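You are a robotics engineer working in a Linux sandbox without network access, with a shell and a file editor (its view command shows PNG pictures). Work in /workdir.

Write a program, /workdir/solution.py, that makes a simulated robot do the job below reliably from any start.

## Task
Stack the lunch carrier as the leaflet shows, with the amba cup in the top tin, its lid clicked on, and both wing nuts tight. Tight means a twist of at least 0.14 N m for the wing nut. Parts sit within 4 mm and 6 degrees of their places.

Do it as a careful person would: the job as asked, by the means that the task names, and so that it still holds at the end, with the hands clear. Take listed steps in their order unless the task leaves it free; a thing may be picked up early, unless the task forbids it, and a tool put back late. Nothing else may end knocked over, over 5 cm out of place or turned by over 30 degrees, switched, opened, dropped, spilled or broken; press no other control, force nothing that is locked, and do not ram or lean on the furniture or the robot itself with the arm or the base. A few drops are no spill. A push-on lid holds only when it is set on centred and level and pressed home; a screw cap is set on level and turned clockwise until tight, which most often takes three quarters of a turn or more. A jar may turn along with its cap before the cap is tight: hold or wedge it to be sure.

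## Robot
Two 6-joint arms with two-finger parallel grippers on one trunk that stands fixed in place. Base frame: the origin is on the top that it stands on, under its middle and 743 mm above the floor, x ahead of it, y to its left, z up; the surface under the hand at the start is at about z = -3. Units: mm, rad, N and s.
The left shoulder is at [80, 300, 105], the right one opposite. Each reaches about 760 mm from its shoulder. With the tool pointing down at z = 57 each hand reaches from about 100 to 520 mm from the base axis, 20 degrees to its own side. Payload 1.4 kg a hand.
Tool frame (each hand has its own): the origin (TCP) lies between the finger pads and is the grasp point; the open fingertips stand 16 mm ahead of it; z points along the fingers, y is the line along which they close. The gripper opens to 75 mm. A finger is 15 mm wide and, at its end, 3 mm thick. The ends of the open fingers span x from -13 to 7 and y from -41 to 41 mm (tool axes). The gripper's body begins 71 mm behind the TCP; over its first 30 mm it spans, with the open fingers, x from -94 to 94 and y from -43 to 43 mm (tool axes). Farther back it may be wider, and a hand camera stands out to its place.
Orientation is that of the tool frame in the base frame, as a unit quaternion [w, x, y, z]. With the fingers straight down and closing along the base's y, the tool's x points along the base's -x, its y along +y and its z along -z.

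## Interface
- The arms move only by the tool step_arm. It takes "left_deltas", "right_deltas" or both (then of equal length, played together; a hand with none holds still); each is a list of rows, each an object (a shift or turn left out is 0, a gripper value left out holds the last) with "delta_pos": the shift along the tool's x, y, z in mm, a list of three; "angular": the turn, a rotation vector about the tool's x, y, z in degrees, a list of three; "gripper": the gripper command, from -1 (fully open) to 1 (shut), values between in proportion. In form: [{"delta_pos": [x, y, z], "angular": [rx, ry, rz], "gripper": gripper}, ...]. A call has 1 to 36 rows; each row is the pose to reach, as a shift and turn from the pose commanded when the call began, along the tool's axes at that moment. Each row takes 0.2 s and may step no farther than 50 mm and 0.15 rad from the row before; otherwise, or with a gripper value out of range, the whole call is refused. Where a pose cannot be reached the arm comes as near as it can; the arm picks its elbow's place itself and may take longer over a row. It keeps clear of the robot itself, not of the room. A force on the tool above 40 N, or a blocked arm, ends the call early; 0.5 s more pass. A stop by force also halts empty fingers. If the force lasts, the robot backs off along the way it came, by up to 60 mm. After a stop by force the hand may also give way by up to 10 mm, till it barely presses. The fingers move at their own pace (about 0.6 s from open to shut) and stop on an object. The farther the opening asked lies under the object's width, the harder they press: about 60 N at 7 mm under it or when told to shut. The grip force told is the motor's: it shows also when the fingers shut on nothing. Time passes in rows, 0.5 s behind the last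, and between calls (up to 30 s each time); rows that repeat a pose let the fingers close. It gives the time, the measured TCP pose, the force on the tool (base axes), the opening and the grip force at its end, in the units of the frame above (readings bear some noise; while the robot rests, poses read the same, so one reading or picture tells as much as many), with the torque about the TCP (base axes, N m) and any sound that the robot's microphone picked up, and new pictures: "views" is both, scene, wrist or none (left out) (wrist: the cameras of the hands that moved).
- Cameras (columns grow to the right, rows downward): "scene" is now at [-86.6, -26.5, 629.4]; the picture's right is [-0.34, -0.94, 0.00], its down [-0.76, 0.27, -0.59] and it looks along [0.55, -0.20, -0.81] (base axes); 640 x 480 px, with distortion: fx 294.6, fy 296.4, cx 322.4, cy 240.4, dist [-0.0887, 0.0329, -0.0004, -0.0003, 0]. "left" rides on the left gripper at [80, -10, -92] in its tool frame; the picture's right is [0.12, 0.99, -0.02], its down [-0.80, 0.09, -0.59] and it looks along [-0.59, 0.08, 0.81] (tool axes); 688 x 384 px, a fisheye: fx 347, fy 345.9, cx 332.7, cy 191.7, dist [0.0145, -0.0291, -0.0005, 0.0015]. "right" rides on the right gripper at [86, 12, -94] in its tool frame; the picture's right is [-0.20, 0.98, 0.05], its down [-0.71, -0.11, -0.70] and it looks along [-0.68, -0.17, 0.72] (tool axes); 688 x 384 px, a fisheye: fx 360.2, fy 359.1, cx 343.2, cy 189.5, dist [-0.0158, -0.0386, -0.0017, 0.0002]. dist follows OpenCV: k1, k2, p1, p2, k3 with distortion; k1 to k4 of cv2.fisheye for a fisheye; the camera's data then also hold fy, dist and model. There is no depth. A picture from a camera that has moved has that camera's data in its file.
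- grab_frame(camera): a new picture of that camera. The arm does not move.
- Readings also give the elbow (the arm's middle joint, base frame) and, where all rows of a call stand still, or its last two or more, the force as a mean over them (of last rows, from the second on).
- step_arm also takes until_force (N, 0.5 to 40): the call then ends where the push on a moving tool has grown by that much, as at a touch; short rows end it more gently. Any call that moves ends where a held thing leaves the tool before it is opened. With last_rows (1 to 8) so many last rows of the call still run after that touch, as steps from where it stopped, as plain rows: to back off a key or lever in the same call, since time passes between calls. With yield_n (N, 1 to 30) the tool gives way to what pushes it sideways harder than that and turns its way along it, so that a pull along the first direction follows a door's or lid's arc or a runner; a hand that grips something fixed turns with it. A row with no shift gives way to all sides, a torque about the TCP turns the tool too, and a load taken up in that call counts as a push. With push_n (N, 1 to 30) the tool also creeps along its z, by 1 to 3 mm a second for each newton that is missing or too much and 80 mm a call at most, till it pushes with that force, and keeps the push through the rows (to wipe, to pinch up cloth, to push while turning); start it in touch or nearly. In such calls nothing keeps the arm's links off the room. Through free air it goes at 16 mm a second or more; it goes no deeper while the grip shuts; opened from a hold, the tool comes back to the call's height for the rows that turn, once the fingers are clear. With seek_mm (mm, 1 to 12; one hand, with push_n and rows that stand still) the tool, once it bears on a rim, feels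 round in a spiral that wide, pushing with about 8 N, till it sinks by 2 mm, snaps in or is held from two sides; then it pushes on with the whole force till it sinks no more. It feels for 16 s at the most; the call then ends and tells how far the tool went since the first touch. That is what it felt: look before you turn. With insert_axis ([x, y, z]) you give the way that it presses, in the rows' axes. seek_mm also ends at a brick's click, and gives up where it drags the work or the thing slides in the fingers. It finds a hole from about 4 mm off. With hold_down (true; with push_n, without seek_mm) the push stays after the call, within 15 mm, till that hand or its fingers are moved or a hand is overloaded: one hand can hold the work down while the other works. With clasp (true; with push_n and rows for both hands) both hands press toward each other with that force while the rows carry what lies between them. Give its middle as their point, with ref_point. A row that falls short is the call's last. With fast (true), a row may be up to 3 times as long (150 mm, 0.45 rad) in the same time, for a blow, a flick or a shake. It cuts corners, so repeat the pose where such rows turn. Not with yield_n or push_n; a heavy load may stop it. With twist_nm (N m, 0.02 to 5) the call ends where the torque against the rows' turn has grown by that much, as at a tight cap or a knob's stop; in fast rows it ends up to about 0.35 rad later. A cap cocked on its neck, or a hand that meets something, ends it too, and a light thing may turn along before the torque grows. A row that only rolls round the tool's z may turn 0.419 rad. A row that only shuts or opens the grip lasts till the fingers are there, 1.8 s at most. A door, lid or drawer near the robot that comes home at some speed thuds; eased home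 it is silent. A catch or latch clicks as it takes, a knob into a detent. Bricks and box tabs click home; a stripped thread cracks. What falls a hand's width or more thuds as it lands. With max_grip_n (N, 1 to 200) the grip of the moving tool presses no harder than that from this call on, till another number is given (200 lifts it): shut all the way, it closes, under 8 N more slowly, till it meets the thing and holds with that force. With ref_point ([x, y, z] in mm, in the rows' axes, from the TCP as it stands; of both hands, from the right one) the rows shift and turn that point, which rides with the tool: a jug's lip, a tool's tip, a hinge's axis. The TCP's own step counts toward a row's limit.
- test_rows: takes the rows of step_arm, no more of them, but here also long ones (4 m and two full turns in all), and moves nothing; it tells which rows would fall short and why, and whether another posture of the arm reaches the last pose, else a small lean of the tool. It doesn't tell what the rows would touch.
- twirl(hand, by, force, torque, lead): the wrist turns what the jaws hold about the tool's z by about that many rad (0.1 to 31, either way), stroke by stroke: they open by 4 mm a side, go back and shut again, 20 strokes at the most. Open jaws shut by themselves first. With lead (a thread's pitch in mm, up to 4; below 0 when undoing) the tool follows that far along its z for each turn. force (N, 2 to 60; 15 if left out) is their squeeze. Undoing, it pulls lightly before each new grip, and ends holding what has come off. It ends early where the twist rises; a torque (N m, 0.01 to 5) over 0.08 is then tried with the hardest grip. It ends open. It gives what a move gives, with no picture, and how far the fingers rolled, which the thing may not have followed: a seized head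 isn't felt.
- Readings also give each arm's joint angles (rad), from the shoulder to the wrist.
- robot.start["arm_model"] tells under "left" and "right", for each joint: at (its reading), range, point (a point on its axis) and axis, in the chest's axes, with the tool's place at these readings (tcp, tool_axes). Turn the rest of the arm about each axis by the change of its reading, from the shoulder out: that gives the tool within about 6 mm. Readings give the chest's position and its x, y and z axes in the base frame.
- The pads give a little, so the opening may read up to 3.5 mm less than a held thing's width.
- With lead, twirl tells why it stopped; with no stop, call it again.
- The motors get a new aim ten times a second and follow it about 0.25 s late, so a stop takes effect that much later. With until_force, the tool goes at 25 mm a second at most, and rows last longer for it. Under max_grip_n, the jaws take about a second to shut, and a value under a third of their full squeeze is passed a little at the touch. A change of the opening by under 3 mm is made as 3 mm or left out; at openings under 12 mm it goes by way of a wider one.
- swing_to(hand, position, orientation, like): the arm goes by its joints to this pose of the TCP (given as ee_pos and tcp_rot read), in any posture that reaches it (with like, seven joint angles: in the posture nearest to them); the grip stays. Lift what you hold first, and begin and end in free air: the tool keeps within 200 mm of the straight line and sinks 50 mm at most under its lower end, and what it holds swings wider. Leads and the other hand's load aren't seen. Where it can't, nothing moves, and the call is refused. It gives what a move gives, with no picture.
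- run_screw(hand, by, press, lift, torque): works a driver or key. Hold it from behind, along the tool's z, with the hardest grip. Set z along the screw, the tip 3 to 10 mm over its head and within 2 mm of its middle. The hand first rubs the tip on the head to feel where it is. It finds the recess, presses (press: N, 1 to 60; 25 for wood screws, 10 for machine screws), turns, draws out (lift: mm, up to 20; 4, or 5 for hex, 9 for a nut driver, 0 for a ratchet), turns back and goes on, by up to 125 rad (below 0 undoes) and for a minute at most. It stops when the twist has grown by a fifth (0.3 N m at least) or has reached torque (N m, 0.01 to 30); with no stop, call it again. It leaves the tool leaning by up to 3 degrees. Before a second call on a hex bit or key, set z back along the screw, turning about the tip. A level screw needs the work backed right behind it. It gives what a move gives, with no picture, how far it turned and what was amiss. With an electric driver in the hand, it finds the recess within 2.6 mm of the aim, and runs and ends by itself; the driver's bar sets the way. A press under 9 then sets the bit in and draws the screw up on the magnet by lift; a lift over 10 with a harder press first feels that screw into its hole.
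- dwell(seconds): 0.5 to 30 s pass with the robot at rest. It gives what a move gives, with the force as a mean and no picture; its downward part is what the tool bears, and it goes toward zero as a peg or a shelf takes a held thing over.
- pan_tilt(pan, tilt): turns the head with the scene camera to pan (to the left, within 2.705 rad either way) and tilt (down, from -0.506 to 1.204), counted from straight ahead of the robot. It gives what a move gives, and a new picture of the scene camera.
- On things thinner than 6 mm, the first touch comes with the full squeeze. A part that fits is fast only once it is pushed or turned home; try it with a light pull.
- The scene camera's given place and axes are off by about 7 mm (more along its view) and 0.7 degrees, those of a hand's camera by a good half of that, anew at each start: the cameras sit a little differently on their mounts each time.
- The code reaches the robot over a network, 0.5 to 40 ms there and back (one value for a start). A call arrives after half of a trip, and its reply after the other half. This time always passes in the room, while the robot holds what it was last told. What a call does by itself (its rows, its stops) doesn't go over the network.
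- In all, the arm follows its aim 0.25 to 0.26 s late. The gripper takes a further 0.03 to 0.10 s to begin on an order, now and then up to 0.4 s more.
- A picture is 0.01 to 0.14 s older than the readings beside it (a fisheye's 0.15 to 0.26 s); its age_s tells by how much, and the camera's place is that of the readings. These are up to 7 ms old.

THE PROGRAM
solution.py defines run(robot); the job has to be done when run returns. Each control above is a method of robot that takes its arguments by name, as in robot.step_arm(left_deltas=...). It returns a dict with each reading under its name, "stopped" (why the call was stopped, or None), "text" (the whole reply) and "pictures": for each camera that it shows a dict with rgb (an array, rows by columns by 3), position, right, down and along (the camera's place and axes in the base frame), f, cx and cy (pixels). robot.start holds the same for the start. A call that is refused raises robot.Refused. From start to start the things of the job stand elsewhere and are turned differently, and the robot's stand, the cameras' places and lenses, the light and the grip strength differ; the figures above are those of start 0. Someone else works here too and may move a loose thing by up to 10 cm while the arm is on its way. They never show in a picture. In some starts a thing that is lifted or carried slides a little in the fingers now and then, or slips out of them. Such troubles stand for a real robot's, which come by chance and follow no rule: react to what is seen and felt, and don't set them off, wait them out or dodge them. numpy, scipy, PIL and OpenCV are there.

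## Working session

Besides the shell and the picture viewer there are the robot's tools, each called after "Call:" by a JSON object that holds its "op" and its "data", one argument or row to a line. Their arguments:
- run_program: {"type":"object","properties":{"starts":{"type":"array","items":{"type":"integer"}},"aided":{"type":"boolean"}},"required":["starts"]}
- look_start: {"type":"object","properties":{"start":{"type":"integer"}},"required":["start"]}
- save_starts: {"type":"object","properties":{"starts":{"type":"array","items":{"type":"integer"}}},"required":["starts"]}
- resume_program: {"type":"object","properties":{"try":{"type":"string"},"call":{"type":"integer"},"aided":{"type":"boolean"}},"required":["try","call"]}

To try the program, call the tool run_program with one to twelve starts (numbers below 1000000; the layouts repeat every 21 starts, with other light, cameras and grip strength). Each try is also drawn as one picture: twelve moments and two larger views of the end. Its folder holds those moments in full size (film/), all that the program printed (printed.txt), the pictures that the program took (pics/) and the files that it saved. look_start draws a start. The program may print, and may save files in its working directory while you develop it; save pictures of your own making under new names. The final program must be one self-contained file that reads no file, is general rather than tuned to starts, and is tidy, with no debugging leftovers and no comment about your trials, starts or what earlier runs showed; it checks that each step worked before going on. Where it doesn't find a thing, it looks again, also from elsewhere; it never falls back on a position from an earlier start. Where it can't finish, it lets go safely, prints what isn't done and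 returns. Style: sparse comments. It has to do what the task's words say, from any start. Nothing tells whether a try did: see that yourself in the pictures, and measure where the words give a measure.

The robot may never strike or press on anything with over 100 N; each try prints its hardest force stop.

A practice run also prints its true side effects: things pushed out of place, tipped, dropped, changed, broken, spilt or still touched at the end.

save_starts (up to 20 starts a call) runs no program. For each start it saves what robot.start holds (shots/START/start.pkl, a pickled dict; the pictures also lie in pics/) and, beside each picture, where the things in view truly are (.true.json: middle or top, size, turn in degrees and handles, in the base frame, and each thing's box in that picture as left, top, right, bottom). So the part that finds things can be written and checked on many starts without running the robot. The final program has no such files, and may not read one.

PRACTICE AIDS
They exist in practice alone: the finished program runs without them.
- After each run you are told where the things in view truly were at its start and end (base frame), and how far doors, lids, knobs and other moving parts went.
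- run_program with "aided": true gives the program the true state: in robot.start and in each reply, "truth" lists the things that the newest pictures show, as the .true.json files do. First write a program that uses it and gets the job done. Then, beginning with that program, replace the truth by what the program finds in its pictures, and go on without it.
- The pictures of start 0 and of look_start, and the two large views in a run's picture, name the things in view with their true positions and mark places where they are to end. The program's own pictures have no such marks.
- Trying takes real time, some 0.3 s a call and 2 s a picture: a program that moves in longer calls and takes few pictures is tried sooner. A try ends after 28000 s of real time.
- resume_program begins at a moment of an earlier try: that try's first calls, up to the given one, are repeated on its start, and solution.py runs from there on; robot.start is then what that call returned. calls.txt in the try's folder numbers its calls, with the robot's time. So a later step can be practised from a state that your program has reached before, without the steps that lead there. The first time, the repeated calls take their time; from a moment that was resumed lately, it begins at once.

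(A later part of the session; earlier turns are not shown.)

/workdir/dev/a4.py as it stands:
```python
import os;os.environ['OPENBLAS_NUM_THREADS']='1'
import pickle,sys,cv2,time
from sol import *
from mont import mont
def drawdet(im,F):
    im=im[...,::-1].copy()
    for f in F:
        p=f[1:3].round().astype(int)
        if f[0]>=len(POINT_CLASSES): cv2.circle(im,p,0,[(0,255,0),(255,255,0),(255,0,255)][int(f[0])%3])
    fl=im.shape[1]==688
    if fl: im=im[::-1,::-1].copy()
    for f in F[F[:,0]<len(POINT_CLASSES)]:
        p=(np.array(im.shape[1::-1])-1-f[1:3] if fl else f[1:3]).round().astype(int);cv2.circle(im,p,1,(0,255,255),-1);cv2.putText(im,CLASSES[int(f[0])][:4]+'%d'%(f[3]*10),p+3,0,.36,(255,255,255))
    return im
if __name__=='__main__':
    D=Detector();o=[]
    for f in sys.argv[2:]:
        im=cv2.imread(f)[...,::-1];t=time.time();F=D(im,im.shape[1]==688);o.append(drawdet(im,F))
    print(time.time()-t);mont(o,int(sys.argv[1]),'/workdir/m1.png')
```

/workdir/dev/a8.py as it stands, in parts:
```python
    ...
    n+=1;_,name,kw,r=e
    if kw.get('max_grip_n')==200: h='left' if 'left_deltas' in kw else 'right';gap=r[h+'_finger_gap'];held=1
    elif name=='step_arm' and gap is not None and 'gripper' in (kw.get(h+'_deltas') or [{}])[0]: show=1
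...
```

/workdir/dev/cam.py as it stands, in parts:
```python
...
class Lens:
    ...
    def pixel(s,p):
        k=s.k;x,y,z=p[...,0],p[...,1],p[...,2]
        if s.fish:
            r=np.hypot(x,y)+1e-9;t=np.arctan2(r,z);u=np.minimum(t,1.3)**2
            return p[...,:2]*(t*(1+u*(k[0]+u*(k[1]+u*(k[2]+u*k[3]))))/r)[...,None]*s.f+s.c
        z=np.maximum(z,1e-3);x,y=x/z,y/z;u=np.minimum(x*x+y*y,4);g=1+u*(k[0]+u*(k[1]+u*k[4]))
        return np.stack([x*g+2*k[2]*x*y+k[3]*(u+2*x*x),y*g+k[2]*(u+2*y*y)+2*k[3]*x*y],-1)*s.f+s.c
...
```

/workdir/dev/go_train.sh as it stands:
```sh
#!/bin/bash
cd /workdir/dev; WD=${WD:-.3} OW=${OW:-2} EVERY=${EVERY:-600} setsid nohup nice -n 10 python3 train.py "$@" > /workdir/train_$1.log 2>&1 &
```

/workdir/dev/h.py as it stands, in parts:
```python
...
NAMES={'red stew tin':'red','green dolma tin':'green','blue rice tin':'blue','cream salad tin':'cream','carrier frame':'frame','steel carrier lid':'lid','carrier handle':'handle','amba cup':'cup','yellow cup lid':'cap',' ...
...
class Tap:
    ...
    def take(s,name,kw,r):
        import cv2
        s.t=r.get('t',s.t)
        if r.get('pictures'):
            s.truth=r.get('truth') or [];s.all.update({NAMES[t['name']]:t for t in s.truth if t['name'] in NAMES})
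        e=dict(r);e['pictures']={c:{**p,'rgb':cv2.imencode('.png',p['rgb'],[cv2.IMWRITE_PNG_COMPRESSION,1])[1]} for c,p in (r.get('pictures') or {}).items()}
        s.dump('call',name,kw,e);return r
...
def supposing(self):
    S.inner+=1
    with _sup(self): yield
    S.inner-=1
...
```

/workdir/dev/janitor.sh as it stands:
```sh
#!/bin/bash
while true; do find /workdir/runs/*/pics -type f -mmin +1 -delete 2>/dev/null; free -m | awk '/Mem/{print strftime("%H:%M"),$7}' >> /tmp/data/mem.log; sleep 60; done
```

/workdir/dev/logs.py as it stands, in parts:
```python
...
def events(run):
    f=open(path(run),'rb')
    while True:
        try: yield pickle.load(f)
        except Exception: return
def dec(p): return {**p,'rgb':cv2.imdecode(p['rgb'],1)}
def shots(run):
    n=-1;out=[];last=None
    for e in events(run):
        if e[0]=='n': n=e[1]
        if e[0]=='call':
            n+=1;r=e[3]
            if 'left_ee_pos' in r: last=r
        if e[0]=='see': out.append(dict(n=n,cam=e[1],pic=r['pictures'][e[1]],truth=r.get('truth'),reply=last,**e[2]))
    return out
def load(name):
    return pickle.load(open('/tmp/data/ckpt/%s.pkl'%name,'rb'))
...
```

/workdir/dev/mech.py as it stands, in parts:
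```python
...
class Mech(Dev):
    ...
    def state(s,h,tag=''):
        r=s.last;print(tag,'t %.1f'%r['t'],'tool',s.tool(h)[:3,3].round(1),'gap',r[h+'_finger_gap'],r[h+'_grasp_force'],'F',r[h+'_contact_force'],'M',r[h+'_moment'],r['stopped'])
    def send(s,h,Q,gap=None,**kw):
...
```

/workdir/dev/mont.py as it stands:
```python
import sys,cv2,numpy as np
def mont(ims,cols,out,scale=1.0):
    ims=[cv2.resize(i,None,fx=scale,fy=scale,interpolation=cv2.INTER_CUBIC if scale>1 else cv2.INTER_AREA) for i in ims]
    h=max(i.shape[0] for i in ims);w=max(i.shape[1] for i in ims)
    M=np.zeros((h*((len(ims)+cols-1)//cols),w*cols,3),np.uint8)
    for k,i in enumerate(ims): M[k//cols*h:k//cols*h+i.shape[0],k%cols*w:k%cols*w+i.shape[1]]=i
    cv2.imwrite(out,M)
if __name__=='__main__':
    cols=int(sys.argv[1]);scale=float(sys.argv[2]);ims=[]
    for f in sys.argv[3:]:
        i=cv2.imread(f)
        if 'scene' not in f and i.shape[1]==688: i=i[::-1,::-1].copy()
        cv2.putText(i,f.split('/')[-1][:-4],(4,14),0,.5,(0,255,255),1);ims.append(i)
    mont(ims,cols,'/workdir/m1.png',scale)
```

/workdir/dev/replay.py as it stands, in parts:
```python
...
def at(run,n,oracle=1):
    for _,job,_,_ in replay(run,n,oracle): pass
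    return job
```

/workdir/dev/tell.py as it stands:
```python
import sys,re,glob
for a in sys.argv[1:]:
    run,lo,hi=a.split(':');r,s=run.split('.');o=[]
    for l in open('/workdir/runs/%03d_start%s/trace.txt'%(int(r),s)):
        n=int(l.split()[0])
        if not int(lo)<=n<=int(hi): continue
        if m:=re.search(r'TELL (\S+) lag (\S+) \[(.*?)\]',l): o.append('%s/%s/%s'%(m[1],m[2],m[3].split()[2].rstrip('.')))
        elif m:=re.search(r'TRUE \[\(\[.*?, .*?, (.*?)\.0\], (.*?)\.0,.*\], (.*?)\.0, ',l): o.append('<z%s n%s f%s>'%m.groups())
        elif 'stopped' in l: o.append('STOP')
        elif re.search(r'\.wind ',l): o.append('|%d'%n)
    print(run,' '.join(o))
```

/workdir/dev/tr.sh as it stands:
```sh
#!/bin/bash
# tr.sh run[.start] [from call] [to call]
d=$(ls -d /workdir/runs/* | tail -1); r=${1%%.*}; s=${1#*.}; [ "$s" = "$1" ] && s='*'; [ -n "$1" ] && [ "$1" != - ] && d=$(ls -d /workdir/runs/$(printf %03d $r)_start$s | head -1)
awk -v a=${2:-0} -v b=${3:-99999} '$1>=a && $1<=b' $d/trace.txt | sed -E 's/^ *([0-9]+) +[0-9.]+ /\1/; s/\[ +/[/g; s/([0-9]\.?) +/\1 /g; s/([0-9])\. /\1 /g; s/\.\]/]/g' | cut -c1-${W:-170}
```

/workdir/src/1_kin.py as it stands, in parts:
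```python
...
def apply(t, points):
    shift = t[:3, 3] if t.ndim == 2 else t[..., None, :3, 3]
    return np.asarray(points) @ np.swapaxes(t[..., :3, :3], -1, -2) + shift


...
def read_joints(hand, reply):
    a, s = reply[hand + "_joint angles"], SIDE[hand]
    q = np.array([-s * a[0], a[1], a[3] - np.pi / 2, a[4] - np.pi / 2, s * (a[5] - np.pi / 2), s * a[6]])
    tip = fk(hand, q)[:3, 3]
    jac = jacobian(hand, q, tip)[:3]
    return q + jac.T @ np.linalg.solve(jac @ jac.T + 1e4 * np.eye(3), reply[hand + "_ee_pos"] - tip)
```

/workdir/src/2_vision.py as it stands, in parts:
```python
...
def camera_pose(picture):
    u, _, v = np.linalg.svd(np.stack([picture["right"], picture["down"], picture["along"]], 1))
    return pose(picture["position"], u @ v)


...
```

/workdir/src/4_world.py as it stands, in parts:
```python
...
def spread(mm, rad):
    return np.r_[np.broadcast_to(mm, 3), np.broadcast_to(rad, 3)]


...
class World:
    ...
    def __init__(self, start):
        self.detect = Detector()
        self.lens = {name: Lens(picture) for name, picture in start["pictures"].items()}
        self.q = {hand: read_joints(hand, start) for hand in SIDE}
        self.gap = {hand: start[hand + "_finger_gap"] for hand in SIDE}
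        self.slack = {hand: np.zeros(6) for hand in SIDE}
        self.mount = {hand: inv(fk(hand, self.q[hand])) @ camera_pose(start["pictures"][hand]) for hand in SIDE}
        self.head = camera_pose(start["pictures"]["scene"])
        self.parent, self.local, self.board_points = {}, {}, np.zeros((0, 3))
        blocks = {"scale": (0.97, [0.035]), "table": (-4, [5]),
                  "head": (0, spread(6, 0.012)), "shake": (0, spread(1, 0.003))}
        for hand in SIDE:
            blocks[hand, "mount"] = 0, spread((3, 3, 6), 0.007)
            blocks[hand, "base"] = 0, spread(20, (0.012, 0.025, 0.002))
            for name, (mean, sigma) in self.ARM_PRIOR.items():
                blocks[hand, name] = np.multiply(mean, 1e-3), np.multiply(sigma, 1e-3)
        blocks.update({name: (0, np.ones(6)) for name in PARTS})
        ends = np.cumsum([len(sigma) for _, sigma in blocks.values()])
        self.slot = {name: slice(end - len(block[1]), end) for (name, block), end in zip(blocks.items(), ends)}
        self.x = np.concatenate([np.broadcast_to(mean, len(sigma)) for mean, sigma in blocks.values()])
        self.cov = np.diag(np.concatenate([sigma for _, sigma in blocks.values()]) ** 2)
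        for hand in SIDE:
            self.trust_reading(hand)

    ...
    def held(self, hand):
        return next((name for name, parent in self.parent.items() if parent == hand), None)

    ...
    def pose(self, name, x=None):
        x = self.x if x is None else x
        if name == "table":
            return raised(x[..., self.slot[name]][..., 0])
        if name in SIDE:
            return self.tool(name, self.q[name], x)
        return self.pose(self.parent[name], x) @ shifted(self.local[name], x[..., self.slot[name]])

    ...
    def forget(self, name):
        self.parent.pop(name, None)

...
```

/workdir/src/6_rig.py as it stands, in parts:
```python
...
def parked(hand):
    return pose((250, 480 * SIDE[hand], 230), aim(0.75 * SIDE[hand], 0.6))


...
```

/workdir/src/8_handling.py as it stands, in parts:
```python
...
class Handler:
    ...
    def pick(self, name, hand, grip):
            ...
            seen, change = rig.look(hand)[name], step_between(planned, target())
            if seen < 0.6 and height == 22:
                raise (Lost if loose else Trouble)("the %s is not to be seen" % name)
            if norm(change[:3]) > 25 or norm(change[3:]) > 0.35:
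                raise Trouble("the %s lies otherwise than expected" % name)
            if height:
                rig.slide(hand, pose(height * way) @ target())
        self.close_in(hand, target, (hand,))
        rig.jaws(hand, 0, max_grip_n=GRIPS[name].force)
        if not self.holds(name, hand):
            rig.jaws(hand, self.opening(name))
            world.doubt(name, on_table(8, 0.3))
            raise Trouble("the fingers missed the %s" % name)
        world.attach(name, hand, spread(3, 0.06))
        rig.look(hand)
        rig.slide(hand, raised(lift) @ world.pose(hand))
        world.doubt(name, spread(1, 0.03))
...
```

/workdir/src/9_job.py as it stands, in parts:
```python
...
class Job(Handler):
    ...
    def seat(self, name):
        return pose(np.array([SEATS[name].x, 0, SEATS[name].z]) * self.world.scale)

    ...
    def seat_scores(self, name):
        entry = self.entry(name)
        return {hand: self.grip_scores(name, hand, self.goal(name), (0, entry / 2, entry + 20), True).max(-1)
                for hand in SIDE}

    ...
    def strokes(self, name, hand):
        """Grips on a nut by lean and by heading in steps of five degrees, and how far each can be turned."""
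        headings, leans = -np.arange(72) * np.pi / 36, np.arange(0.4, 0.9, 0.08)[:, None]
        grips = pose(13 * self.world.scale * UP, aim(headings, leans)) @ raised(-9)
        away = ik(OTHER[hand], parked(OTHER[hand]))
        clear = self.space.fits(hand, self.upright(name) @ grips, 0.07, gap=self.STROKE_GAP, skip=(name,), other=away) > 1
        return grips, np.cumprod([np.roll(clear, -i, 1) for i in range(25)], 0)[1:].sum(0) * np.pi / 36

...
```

```bash
cd /workdir/dev; for s in 14 8 2 15 7; do python3 tell.py 27.$s:0:1700 | tr ' ' '\n' | awk 'NR==1{printf "%s: ",$0;next} {split($0,a,"/")} a[1]+0>27||go{go=1; if(n++<62) printf "%s ", (a[3]=="" ? $0 : (n%8==1||n<6? a[1] ":" : "") a[3])}'; echo; done
```

```text
27.14: 28.28:8 29.84:9 31.40:7 32.96:12 STOP -21 16 20 34.13:23 23 27 26 28 <z205 n12 f-6> 34.33:29 31 34 <z205 n5 f-11> 25 22 34.54:24 24 STOP -28 20 33 32 30 <z205 n-14 f-24> 31 29 28 <z205 n-21 f-32> 28 32 27 <z205 n-28 f-38> 21 35.16:20 23 22 22 23 27 19 29 35.47:19 29 23 25 20 27 
27.8: 27.93:7 29.48:10 31.03:11 32.58:12 34.13:6 8 8 STOP 38.81:-17 13 STOP -20 19 24 25 26 39.08:28 <z210 n99 f156> 29 29 29 <z210 n93 f156> 31 29 29 <z210 n86 f151> 39.36:28 31 34 <z210 n78 f144> 25 25 39.58:26 <z210 n71 f136> 23 24 27 25 39.79:29 <z211 n59 f124> 25 30 28 <z211 n52 f117> 25 28 31 <z211 
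27.2: 27.30:11 28.95:10 30.43:11 32.08:7 33.65:8 9 STOP -16 36.39:15 20 19 26 28 29 <z193 n82 f133> 27 30 29 <z193 n78 f132> 32 36.81:33 37 <z193 n72 f131> 35 33 28 <z193 n66 f125> 26 21 20 25 27 37.20:23 28 24 27 22 25 23 24 37.53:23 27 20 27 28 24 26 25 37.87:22 25 28 19 26 26 
27.15: 27.74:9 29.37:10 30.92:8 32.55:11 34.10:8 11 12 7 40.44:11 7 9 9 STOP -21 28 29 45.94:30 <z208 n-47 f16> 28 34 35 <z208 n-53 f16> 34 39 13 12 STOP -7 3.96:9 7 10 11 9 7 15 14 4.27:10 9 14 9 10 9 7 11 4.60:9 8 12 12 12 9 9 12 4.91:9 12 11 8 12 9 
27.7: 27.61:8 29.17:10 30.73:8 32.30:11 33.86:8 15 8 13 STOP -12 11 24 28 28 30 <z211 n-132 f31> 32 31 37 <z211 n-138 f31> 39.53:35 31 40 <z211 n-145 f30> 37 38 39.73:37 <z211 n-152 f23> 33 30 29 <z211 n-158 f16> 30 28 25 <z211 n-165 f9> 40.01:29 25 43 <z211 n-170 f4> 
```

```bash
cd /workdir/dev; cat > slips.py <<'EOF'
from logs import *
from h import NAMES
for run in sys.argv[1:]:
    n=-1;held=None;follow=0
    for e in events(run):
        if e[0]=='op' and e[1]=='attach' and e[2][1] in SIDE: held=e[2][0];hand=e[2][1];t0=r['t'];z0=r[hand+'_ee_pos'];g0=r[hand+'_finger_gap'];n0=n
        if e[0]!='call': continue
        n+=1
        if 'left_ee_pos' in e[3]: prev=r if n else None;r=e[3]
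        if follow and e[3]['pictures']:
            t=[(t['centre'],t['tilt']) for t in e[3]['truth'] if NAMES.get(t['name'])==held.split()[-1]]
            if t: print('   then',n,t);follow=0
        if 'left the tool' in (e[3].get('stopped') or ''):
            print(run,n,held,'gripped',n0,'%.1fs'%(r['t']-t0),'at',z0,'moved',np.subtract(r[hand+'_ee_pos'],z0).round(),'gap',g0,prev[hand+'_finger_gap'],r[hand+'_finger_gap'],'F',prev[hand+'_grasp_force'],r[hand+'_grasp_force']);follow=1
EOF
python3 slips.py 27.9 27.10 27.15 27.16 27.8; python3 - <<'EOF'
from logs import *
print([t for t in shots('27.9')[-5]['truth'] if 'nut' in t['name']][:1])
EOF
```

```text
27.9 461 lid gripped 456 12.2s at [201.8, -365.4, 27.3] moved [ 74.  58. 104.] gap 25.2 25.2 0.0 F 60.0 41.2
   then 464 [([247.0, -346.0, 10.0], 0)]
27.10 184 blue gripped 182 2.7s at [401.0, -67.3, 48.1] moved [ 4. -2. 53.] gap 2.3 2.3 0.0 F 55.6 42.3
   then 187 [([412.0, -40.0, 21.0], 0)]
27.10 590 nut gripped 585 11.9s at [291.3, -270.6, 17.1] moved [ 61. 354. 221.] gap 29.0 29.0 0.0 F 33.1 23.3
   then 593 [([323.0, 173.0, 8.0], 0), ([425.0, -118.0, 5.0], 90)]
27.15 439 handle gripped 435 4.3s at [483.5, -383.8, 35.9] moved [-61. 111.  59.] gap 16.6 16.6 0.0 F 54.9 42.5
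   then 442 [([473.0, -326.0, 17.0], 0)]
27.15 457 handle gripped 455 2.1s at [473.1, -325.5, 36.2] moved [ 1. -1. 55.] gap 16.6 16.6 0.0 F 54.7 42.4
   then 460 [([478.0, -324.0, 17.0], 0)]
27.16 483 handle gripped 481 2.4s at [334.8, 15.0, 54.1] moved [ 1. -1. 51.] gap 16.3 16.3 0.0 F 50.3 38.9
   then 486 [([354.0, 5.0, 21.0], 0)]
27.8 1101 second nut gripped 1097 4.5s at [163.6, -21.9, 11.7] moved [128.  -1.  53.] gap 30.0 30.0 0.0 F 37.7 23.9
   then 1104 [([200.0, 104.0, 210.0], 0), ([228.0, 93.0, 1.0], 90)]
[{'name': 'wing nut', 'centre': [300.0, 172.0, 204.0], 'size': [31.0, 12.0, 18.0], 'yaw': 46.0, 'tilt': 0, 'foot_top_z': [195.0, 213.0]}]
```

```bash
cd /workdir/dev; cat > site.py.txt <<'EOF'
from replay import *
job=at('27.9',14);w=job.world;sp=job.space
sp.board=pose((500,0,w.table),rot(2,-np.pi/2)),300
for n in list(w.parent): w.forget(n)
for h_ in SIDE: w.q[h_]=ik(h_,parked(h_))
for x in(250,290,330,370):
  for y in(0,70):
    o=[]
    for yaw in(60,90,120):
      with w.supposing():
        w.lay('frame',np.array([x,y]),np.radians(yaw),1,.01);r=[]
        for name in SEATS:
            if name in('red','cream','cup','handle')+NUTS:
                sc=job.seat_scores(name);r.append('/'.join('%d'%(9.9*(v>25).mean()) for v in sc.values()))
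            w.put(name,SEATS[name].base,job.seat(name),spread(1,.01))
        r+=['%d'%np.degrees(max(job.strokes(n,h_)[1].max() for h_ in SIDE)+.001) for n in NUTS]
      o.append(' '.join(r))
    print(x,y,' | '.join(o))
EOF
python3 - < site.py.txt; cat ../train_c.log
```

```text
250 0 1/3 3/4 7/6 4/0 4/0 3/4 120 120 | 2/2 4/3 7/6 0/0 4/3 3/4 120 120 | 3/1 6/2 7/6 0/4 4/3 0/4 120 120
250 70 1/2 2/4 7/5 6/0 4/0 4/4 120 120 | 2/2 4/3 7/5 2/0 4/2 3/4 115 120 | 3/1 5/2 7/5 0/3 3/3 0/4 110 120
290 0 1/3 2/4 6/6 4/0 5/0 4/4 120 120 | 2/2 4/3 6/6 2/1 4/3 4/5 120 120 | 3/1 5/2 6/6 0/4 4/5 0/4 120 120
290 70 1/2 2/4 7/5 6/0 4/0 4/4 120 120 | 2/2 4/3 7/5 3/0 4/3 4/5 120 120 | 3/1 5/2 7/5 0/3 4/4 1/4 115 120
330 0 1/2 2/4 6/5 4/0 5/1 4/5 120 120 | 2/1 3/3 6/5 2/2 5/4 3/4 120 120 | 3/1 5/2 6/5 0/4 4/4 1/4 120 120
330 70 1/1 3/3 7/5 6/0 4/0 4/5 120 120 | 2/1 3/2 7/5 3/0 4/3 4/4 120 120 | 3/1 5/1 7/5 0/2 4/3 2/4 120 120
370 0 1/2 2/3 5/5 4/0 4/1 4/5 120 120 | 1/1 3/2 5/5 2/2 5/3 4/4 120 120 | 2/1 4/2 5/5 0/3 5/5 1/4 120 120
370 70 1/1 3/2 6/4 4/0 5/0 4/4 120 120 | 1/1 3/2 6/4 3/0 4/3 4/4 120 115 | 3/1 4/1 6/4 0/2 4/3 3/4 120 115
./go_train.sh: line 2: setsid: command not found
```

```bash
cd /workdir/dev; sed -i 's/setsid //' go_train.sh; ./go_train.sh c b 4200 1.5e-3 0.6 2; (nohup ./janitor.sh >/dev/null 2>&1 &); sleep 3; pgrep -c -f "train.py c"; cat > brief.sh <<'EOF'
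#!/bin/bash
W=${W:-110} /workdir/dev/tr.sh "$@" | grep -av "slide\|nudge\|gaze\|\.see \|sweep\|best_turn\|-> [TAf]\|free_places\|CHECKP\|close_in\|withdraw\|face \|\.jaws\|/-\?137 rest" | sed -E 's/^([0-9]+) ?\.*/\1 /; s/ A\([0-9, ]*\)//g; s/ fn//; s/ \{\}//' | tr '\n' ';'; echo
EOF
chmod +x brief.sh; W=70 ./brief.sh 27.2 380 556;  W=70 ./brief.sh 27.2 1340 1480; python3 view.py 27.2 4 zc 397 398 420 421 1357 1358 1365 1366 1400 1401 1436 1437
```

```text
3
380 DONE fitting the cap [([362.0, 52.0, 145.0], 149.0, 4)] [([363.0, 5;380 persist lid;381 stack lid;381 take lid;381 pick lid left T[-4 -1 31]/-165;382 travel left T[211 -84 70]/157 41;391  -> 24.3;394  -> left;395 insert lid left;395 present lid left;395 travel left T[359 58 210]/130;396 watch left [[361 55 157.6]] (0.25,0.7);396 travel right T[355 -53 173]/-164 75;400 align lid left 0.8;406 entered lid left;408  -> False;408 feel_round lid left T[361 55 151]/-42;409 entered lid left;411  -> False;412 align lid left 0.8;421 entered lid left;423  -> False;423 feel_round lid left T[361 55 151]/-42;424 entered lid left;426  -> False;427 align lid left 0.8;442 entered lid left;444  -> False;444 feel_round lid left T[361 55 151]/-42;445 entered lid left;447  -> False;448 align lid left 0.8;457 entered lid left;459  -> False;459 feel_round lid left T[361 55 151]/-42;460 entered lid left;462  -> False;463 align lid left 0.8;475 entered lid left;477  -> False;477 feel_round lid left T[361 55 151]/-42;478 entered lid left;480  -> False;481 align lid left 0.8;493 entered lid left;495  -> False;495 feel_round lid left T[361 55 151]/-42;496 entered lid left;498  -> False;499 TROUBLE the lid does not go on;499 recover;501 put_aside lid left;501 set_down lid left T[189 73 -8]/-45;501 travel left T[183 76 74]/153;506 release lid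 left table;508  -> 37.2;516 stack lid;516 take lid;516 pick lid left T[-4 -2 31]/-150;516 travel left T[186 71 74]/-172 41;527  -> 23.9;530  -> left;531 insert lid left;531 present lid left;531 travel left T[357 58 210]/143;532 watch left [[361 55.3 157.6]] (0.25,0.7);532 travel right T[333 -55 166]/-171 75;536 align lid left 0.8;545 entered lid left;547  -> False;547 feel_round lid left T[361 55 151]/-42;548 entered lid left;550 release lid left cream;552  -> 37.2;555 sits lid;555 DONE fitting the lid [([362.0, 53.0, 166.0], -130.0, 4)] [([363.0, ;555 persist handle;556 stack handle;556 take handle;556 stage handle;556 shift handle;556 pick handle left T[-0 -3 45]/-90;
1340 DONE tightening the nut [([313.0, 71.0, 193.0], -170.0, 0), ([196.;1340 persist second nut;1341 stack second nut;1341 take second nut;1341 stage second nut;1341 shift second nut;1341 pick second nut right T[0 10 7]/90;1342 travel right T[197 -195 57]/-148 45.5;1358  -> 27.4;1361 set_down second nut right T[268 -49 -1]/62;1361 travel right T[273 -54 61]/-47;1366 release second nut right table;1368  -> 40.7;1370 pick second nut left T[-0 12 13]/-90;1371 travel left T[289 -61 60]/155 45.5;1387  -> 28.1;1390  -> left;1391 insert second nut left;1391 present second nut left;1391 travel left T[352 200 229]/-43;1393 watch left [[358.3 187.5 195.8]] (0.25,0.7);1393 travel right T[273 113 239]/152 75;1397 align second nut left 0.8;1439 TROUBLE out of reach;1439 recover;1441 put_aside second nut left;1441 set_down second nut left T[395 284 -1]/57;1441 travel left T[401 282 61]/137;1446 release second nut left table;1448  -> 41;1456 stack second nut;1456 take second nut;1456 pick second nut left T[0 12 14]/109;1456 travel left T[423 259 60]/152 45.5;1472  -> 0;1473  -> 44.8;1473 TROUBLE the fingers missed the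 second nut;1473 recover;1479 stack second nut;1479 take second nut;1479 pick second nut left T[-0 12 13]/-90;1479 travel left T[432 249 58]/163 45.5;
```

View /workdir/m1.png

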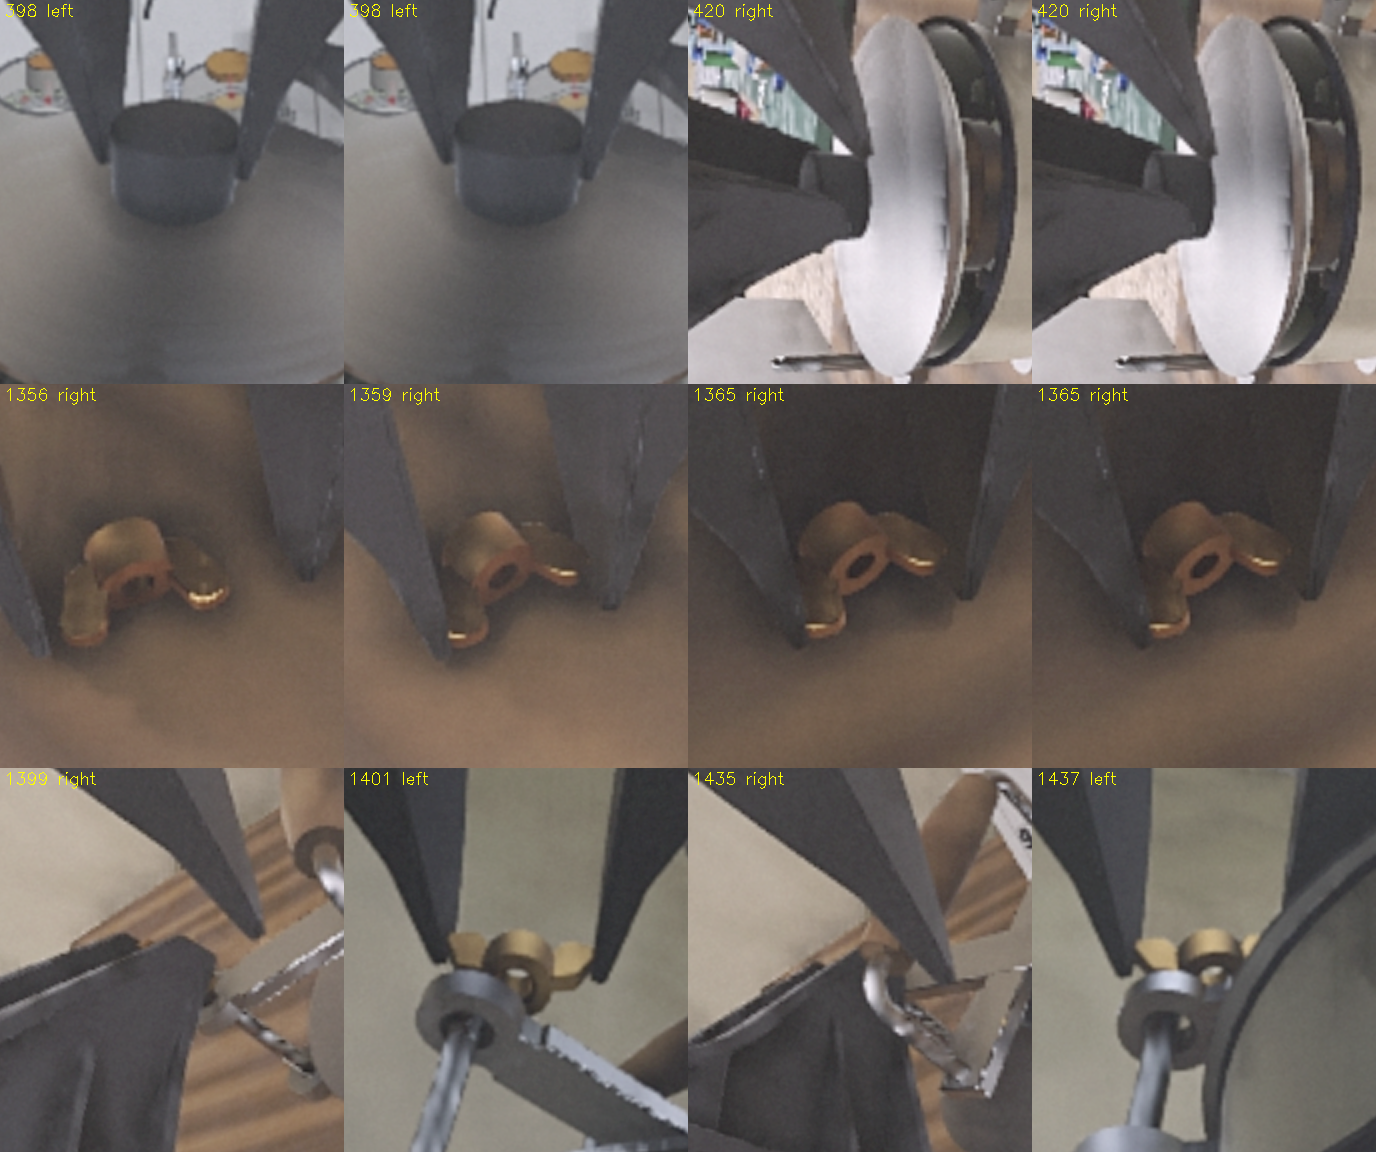

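```bash
cd /workdir/dev; cat > picks.py <<'EOF'
"""picks.py PART RUNS: crops before and after the fingers close"""
from logs import *
from mont import mont
from h import NAMES
o=[]
for run in sys.argv[2:]:
    n=-1;pics={};want=None;par={}
    for e in events(run):
        if e[0]=='see': par=e[2]['parent']
        if e[0]!='call': continue
        n+=1;r=e[3]
        for c,p in r['pictures'].items():
            pics[c]=p
            if want and c==want[0]: o.append(np.vstack([want[1],crop(p,'')]));want=None
        if 'max_grip_n' in e[2]:
            h='left' if 'left_deltas' in e[2] else 'right';T=fk(h,read_joints(h,r))
            if e[2]['max_grip_n']!=GRIPS[sys.argv[1]].force: continue
            u=Lens(dec(pics[h])).pixel(apply(inv(camera_pose(pics[h]))@T,14*UP)).astype(int)
            def crop(p,t):
                im=dec(p)['rgb'][u[1]-40:u[1]+40,u[0]-70:u[0]+70][::-1,::-1,::-1];im=cv2.resize((255*(im/255)**.65).astype(np.uint8),(200,114),interpolation=cv2.INTER_CUBIC);cv2.putText(im,t,(2,11),0,.4,(0,255,255));return im
            want=h,crop(pics[h],'%s:%d g%.0f'%(run[3:],n,r[h+'_finger_gap']))
            if r[h+'_finger_gap']<5: o.append(np.vstack([want[1],want[1]*0]));want=None
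mont(o[:35],7,'/workdir/m1.png')
EOF
python3 picks.py nut 27.2 27.8 27.9 27.14 27.6 27.7 27.10 27.15 27.16
```

```text
(no output)
```

View /workdir/m1.png

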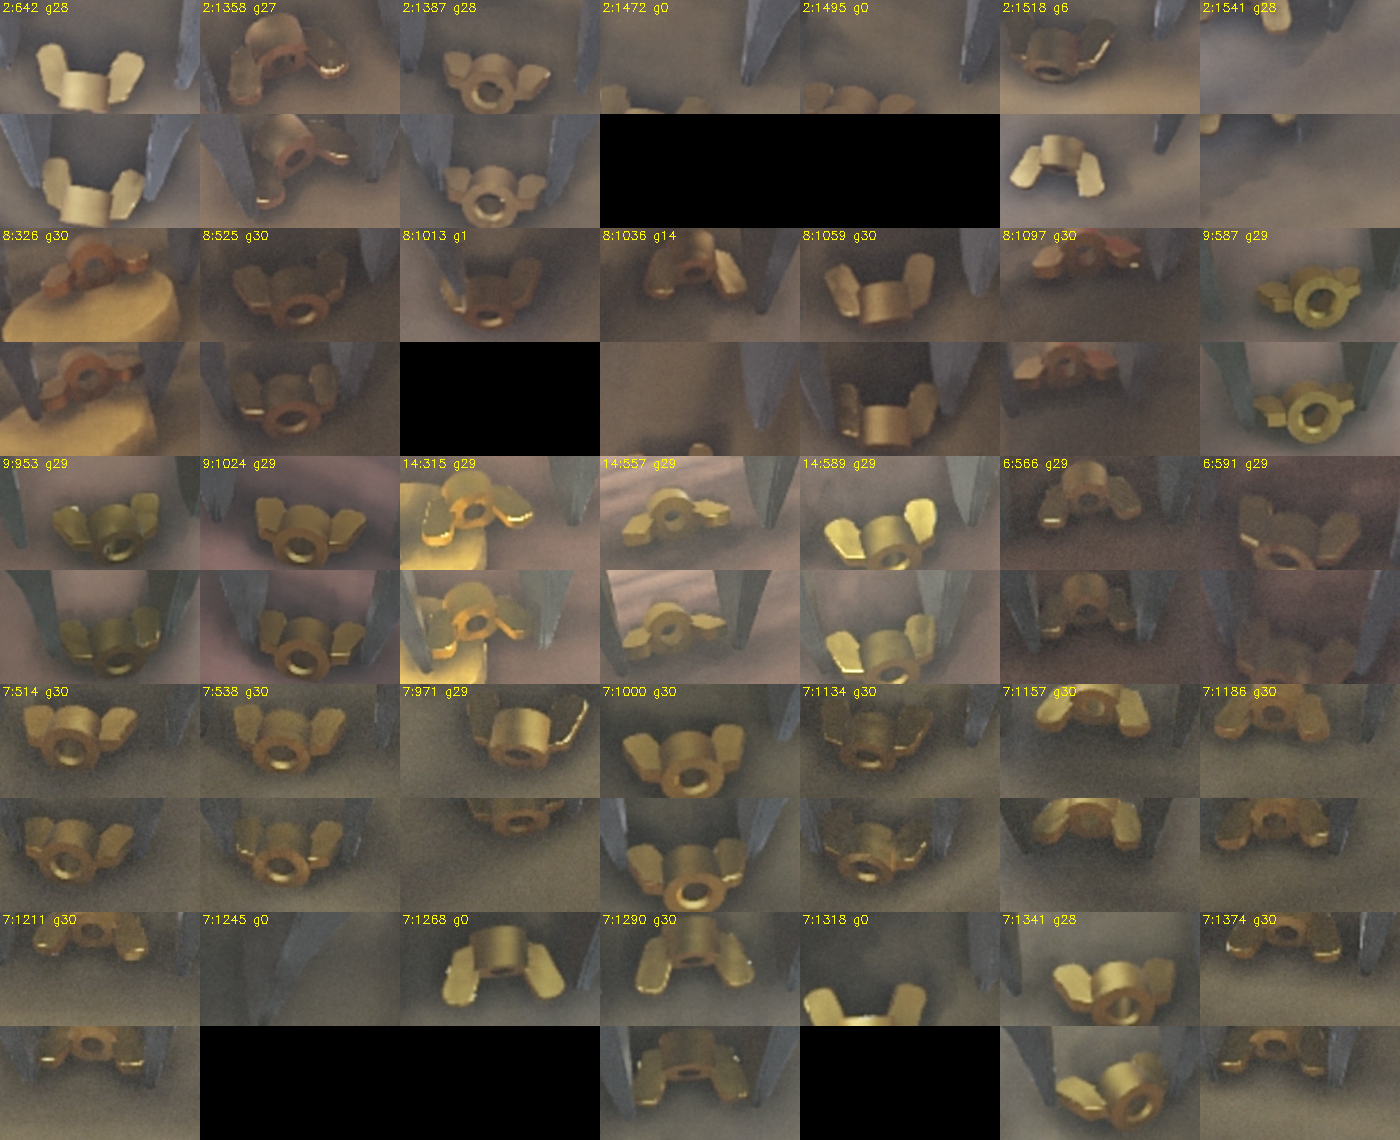

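```bash
cd /workdir/dev; python3 - <<'EOF'
from logs import *
for run,a,b,h in(('27.7',1228,1245,None),('27.2',1458,1472,None)):
    n=-1
    for e in events(run):
        if e[0]!='call': continue
        n+=1
        if a<=n<=b and e[1]=='step_arm':
            h='left' if 'left_deltas' in e[2] else 'right';r=e[3];row=e[2][h+'_deltas'][-1]
            print(n,h,np.array(row['delta_pos']).round(1),np.array(row['angular']).round(1),r[h+'_ee_pos'],r[h+'_contact_force'])
for f in sorted(glob.glob('/tmp/data/ckpt/027.7_*'),key=lambda f:int(f[:-4].split('_')[-1]))[-3:]+['/tmp/data/ckpt/027.2_1340.pkl']:
    j=pickle.load(open(f,'rb'));print(f[15:],*[(j.rig.lead[h]*1e3).round().astype(int).tolist() for h in SIDE])
EOF
```

```text
1230 right [ 402.9  331.  -107.3] [  8.3  47.1 132.7] [229.5, -6.4, 68.6] [-0.2, 0.0, 2.2]
1232 right [-23.4   2.2  22.2] [ 0.9 -0.7  1.1] [225.9, -7.7, 38.8] [1.2, 0.3, 2.6]
1234 right [-11.6  13.6   9.8] [-2.7 -0.9 -2. ] [223.3, -20.2, 20.6] [0.9, -0.8, 1.5]
1236 right [ 23.1 -48.4  -9.6] [8.4 2.2 5.7] [229.3, 20.2, 39.8] [0.7, -4.1, -0.1]
1238 right [ 7.3 16.1 -7.9] [-5.8 -4.4  7. ] [229.7, 6.9, 41.9] [-0.5, -2.0, -2.5]
1240 right [-17.3  38.3  17.7] [-5.3 -4.7 -2.4] [225.6, -16.0, 20.2] [-0.9, 2.1, 0.8]
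1242 right [  7.5 -37.1 -10.3] [7.3 1.2 0.9] [227.1, 3.2, 26.5] [-0.4, -1.4, -0.7]
1244 right [ 25.  -14.4 -36. ] [  5.4 -20.9  15.8] [231.1, 15.1, 67.2] [-0.5, 0.5, -3.6]
1245 right [-0. -0. -0.] [ 0.  0. -0.] [231.1, 15.6, 68.7] [-0.3, 1.6, -1.5]
1459 left [ 2.4 -3.1 29.7] [-0.6  2.1  0.5] [432.0, 243.9, 15.0] [-0.4, 1.2, 1.6]
1461 left [ -5.4  18.  -10.8] [ -1.8 -10.6  -2.4] [438.1, 252.6, 12.7] [5.2, -1.8, 0.7]
1463 left [ 14.9 -27.3  37. ] [-0.4 21.3 -9. ] [439.0, 244.9, 7.6] [-1.9, 2.6, 10.7]
1465 left [-1.7 -1.2  1.9] [0.5 1.3 3. ] [440.2, 244.2, 7.0] [-1.9, 2.8, 12.2]
1467 left [16.6 -4.7 -2.7] [ 3.9  0.3 -0.3] [439.3, 244.8, 7.3] [7.9, 1.4, 13.3]
1469 left [-13.4   1.2   4.5] [-3.1  0.9  1.9] [440.6, 243.6, 7.1] [-0.9, 4.7, 13.5]
1471 left [16.7  1.4 -4.8] [ 1.6  0.5 -0.9] [439.8, 244.3, 8.0] [8.3, 0.9, 14.1]
1472 left [ 0. -0.  0.] [ 0.  0. -0.] [435.3, 235.3, 6.4] [6.6, -0.2, 12.8]
027.7_503.pkl [[-8, -14, -20, -19, -12, -12], [9, 11, 18, 13, 15, 8]] [[-8, -19, -20, -20, -15, -11], [6, 17, 18, 16, 19, 13]]
027.7_572.pkl [[-10, -16, -19, -22, -11, -10], [7, 7, 21, 15, 16, 16]] [[-8, -19, -20, -20, -15, -11], [6, 17, 18, 16, 19, 13]]
027.7_953.pkl [[-10, -16, -19, -22, -11, -10], [7, 7, 21, 15, 16, 16]] [[-9, -31, -9, -32, -29, -45], [11, 12, 36, 7, 9, -1]]
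027.2_1340.pkl [[-4, -38, -1, -40, -38, -64], [10, 9, 41, 7, -16, -14]] [[-5, -12, -12, -27, -11, -10], [7, 17, 21, 8, 12, 13]]
```

```bash
cd /workdir/dev; python3 - <<'EOF'
from logs import *
last=None
for s in shots('27.15'):
    t=[t for t in s['truth'] if t['name']=='peg block']
    if t and (t[0]['centre'],t[0]['yaw'])!=last: last=t[0]['centre'],t[0]['yaw'];print(s['n'],last,t[0]['size'],t[0]['tilt'],s['poses']['block'][:3,3])
L=[]
for st in(2,8,9,12,14,6,7,10,15,16):
    F=sorted(glob.glob('/tmp/data/ckpt/027.%d_*'%st),key=lambda f:int(f[:-4].split('_')[-1]));j=pickle.load(open(F[2],'rb'));L+=[j.rig.lead[h]*1e3 for h in SIDE if (j.rig.lead[h][1]!=Rig.FRICTION).any()]
L=np.abs(np.array(L)).reshape(-1,6);print(np.percentile(L,(0,50,100),axis=0).round())
EOF
grep -a "DONE fitting the \(red\|gre\|blu\|cre\|cup\|cap\|lid\|han\)" ../runs/027_*/trace.txt | sed -E 's/.*start([0-9]+).*the ([a-z]+) \[\(\[[^]]*\], [^,]*, ([0-9]+)\).*/\1 \3/' | awk '{if($1!=p)printf "\n%s:",$1; p=$1; printf " %s",$2}' | cut -c1-60; echo; ./tr.sh 27.6 322 327 | grep -a "!" | cut -c1-200; for s in 2 7 8 9 14 15; do python3 tell.py 27.$s:0:1700 | grep -o "STOP [0-9.]*" | head -2 | tr '\n' ' '; done; cat ../train_c.log
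```

```text
1 ([566.0, -525.0, 14.0], -91.0) [109.0, 44.0, 22.0] 90 [ 565.97 -525.69   -1.79]
1204 ([595.0, -526.0, 3.0], -91.0) [109.0, 44.0, 22.0] 0 [ 595.   -526.    -12.75]
[[ 1.  8.  6.  4.  1.  3.]
 [ 5. 14. 16. 16. 13. 11.]
 [13. 36. 27. 30. 23. 18.]]

10: 0 0 0 0 0 0 0 0
12: 0 0 0 0 0 0 0
14: 0 0 0 0 0 0 0 0
15: 0 0 0 0 0 0 0 0
16: 0 0 0 0 0 0 0 0
2: 0 0 0 0 4 4 4 4
6: 0 0 0 0 0 0 0 0
7: 0 0 0 0 0 0 0 0
8: 0 0 0 0 0 0 0 0
9: 0 0 0 0 0 0 0 0

327.....! step_arm  right hand out of reach, approached as far as the arm can: row 10 (row 10: the arm would meet the robot's body; short by 8.0 mm and 0.07 rad)
STOP 36.41 STOP 38.49 STOP 39.23 STOP 38.81 STOP 38.93 STOP  STOP 1.40 STOP 34.06 STOP 34.71 STOP  STOP  
```

```bash
cd /workdir/dev; grep -a "DONE fitting the \(red\|gre\|blu\|cre\|cup\|cap\|lid\|han\)" ../runs/027_*/trace.txt | sed -E 's/.*start([0-9]+).*the ([a-z]+) \[\(\[[^,]*, [^,]*, ([0-9]+).*/\1 \3/' | awk '{if($1!=p)printf "\n%s:",$1; else printf " %s",$2-z; p=$1;z=$2}' | cut -c1-60; echo; python3 - <<'EOF'
from logs import *
for s in shots('27.2'):
    if 262<s['n']<320 and s['n']%3==0: print(s['n'],[(np.int_(t['centre']).tolist(),t['tilt']) for t in s['truth'] if t['name'][:4] in('crea','blue')],end=';')
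EOF
echo; W=90 ./brief.sh 27.15 542 752 | cut -c1-1800; W=90 ./brief.sh 27.6 324 336;  python3 view.py 27.15 4 zc 640 641 660 661 690 691 720 721
```

```text
10: 41 40 40 -3 11 22 39
12: 39 39 39 -3 11 21
14: 40 40 39 -2 10 23 38
15: 41 42 41 -2 11 23 40
16: 40 39 40 -2 10 23 38
2: 39 38 39 0 10 21 38
6: 39 40 39 -2 10 22 38
7: 42 41 41 -2 11 23 40
8: 42 41 42 -3 11 23 40
9: 40 41 40 -3 11 23 38

264 [([363, 51, 96], 0), ([363, 53, 186], 0)];267 [([363, 51, 96], 0), ([364, 51, 167], 0)];270 [([363, 51, 96], 0), ([364, 51, 141], 1)];273 [([363, 51, 96], 0), ([364, 53, 136], 1)];279 [([363, 51, 96], 0), ([364, 53, 135], 0)];282 [([363, 51, 96], 0), ([364, 53, 135], 0)];288 [([363, 51, 96], 0), ([364, 53, 135], 0)];294 [([363, 51, 96], 0), ([362, 54, 137], 4)];318 [([363, 51, 96], 0), ([362, 54, 137], 4)];
542 sits handle;542 DONE fitting the handle [([311.0, 55.0, 217.0], 47.0, 0)] [([311.0, 55.0, 101.0], 46.0,;542 persist nut;543 stack nut;543 take nut;543 stage nut;543 shift nut;543 pick nut right T[0 12 17]/90;544 travel right T[517 -269 58]/79 47.5;555  -> 30.3;558 set_down nut right T[288 -84 -2]/41;558 travel right T[300 -97 61]/128;563 release nut right table;565  -> 43.3;567 pick nut left T[-0 12 12]/-90;568 travel left T[294 -89 59]/131 47.5;568 TROUBLE no free way for the left arm;568 recover;573 stack nut;573 take nut;573 pick nut left T[-0 12 11]/-90;573 travel left T[293 -87 59]/131 47.5;589  -> 30;592  -> left;593 insert nut left;593 present nut left;593 travel left T[350 113 243]/-12;595 watch left [[356.6 102.7 209.1]] (0.25,0.7);595 travel right T[302 40 262]/150 75;599 align nut left 0.8;642 entered nut left;644  -> False;644 feel_round nut left T[358 103 202]/36;645 entered nut left;647  -> False;648 align nut left 0.8;669 entered nut left;671  -> False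;671 feel_round nut left T[357 103 202]/36;672 entered nut left;674  -> False;675 align nut left 0.8;681 entered nut left;683  -> False;683 feel_round nut left T[358 102 202]/36;684 entered nut left;686  -> False;687 align nut left 0.8;730 entered nut left;732  -> False;732 feel_round nut left T[358 103 202]/36;733 entered nut left;735  -> False;736 align nut left 0.8;742 entered nut left;744  -> False;744 feel_round nut left T[358 103 202]/36;745 entered nut left;747 release nut left frame;749  -> 43.7;752 sits nut;752 DONE fitting the nut [([360.0, 102.0, 215.0], 36.0, 0), ([483.0, -608.0, -2.0], -131.0,;752 persist nut;752 tighten nut;752 take_post nut;
324 sits cream;324 DONE fitting the cream [([245.0, -76.0, 136.0], 163.0, 0)] [([246.0, -76.0, 94.0], 163.;324 persist cup;325 stack cup;325 take cup;325 pick cup right T[-2 2 29]/135;326 travel right T[84 -159 68]/-165 57.3;327 ! step_arm  right hand out of reach, approached as far as the arm can: row 10 (row;327 TROUBLE the right arm fell short;327 recover;333 stack cup;333 take cup;333 pick cup right T[-3 3 29]/135;333 travel right T[78 -161 65]/-166 57.3;334 ! step_arm  right hand out of reach, approached as far as the arm can: row 15 (row;334 TROUBLE the right arm fell short;334 recover;
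```

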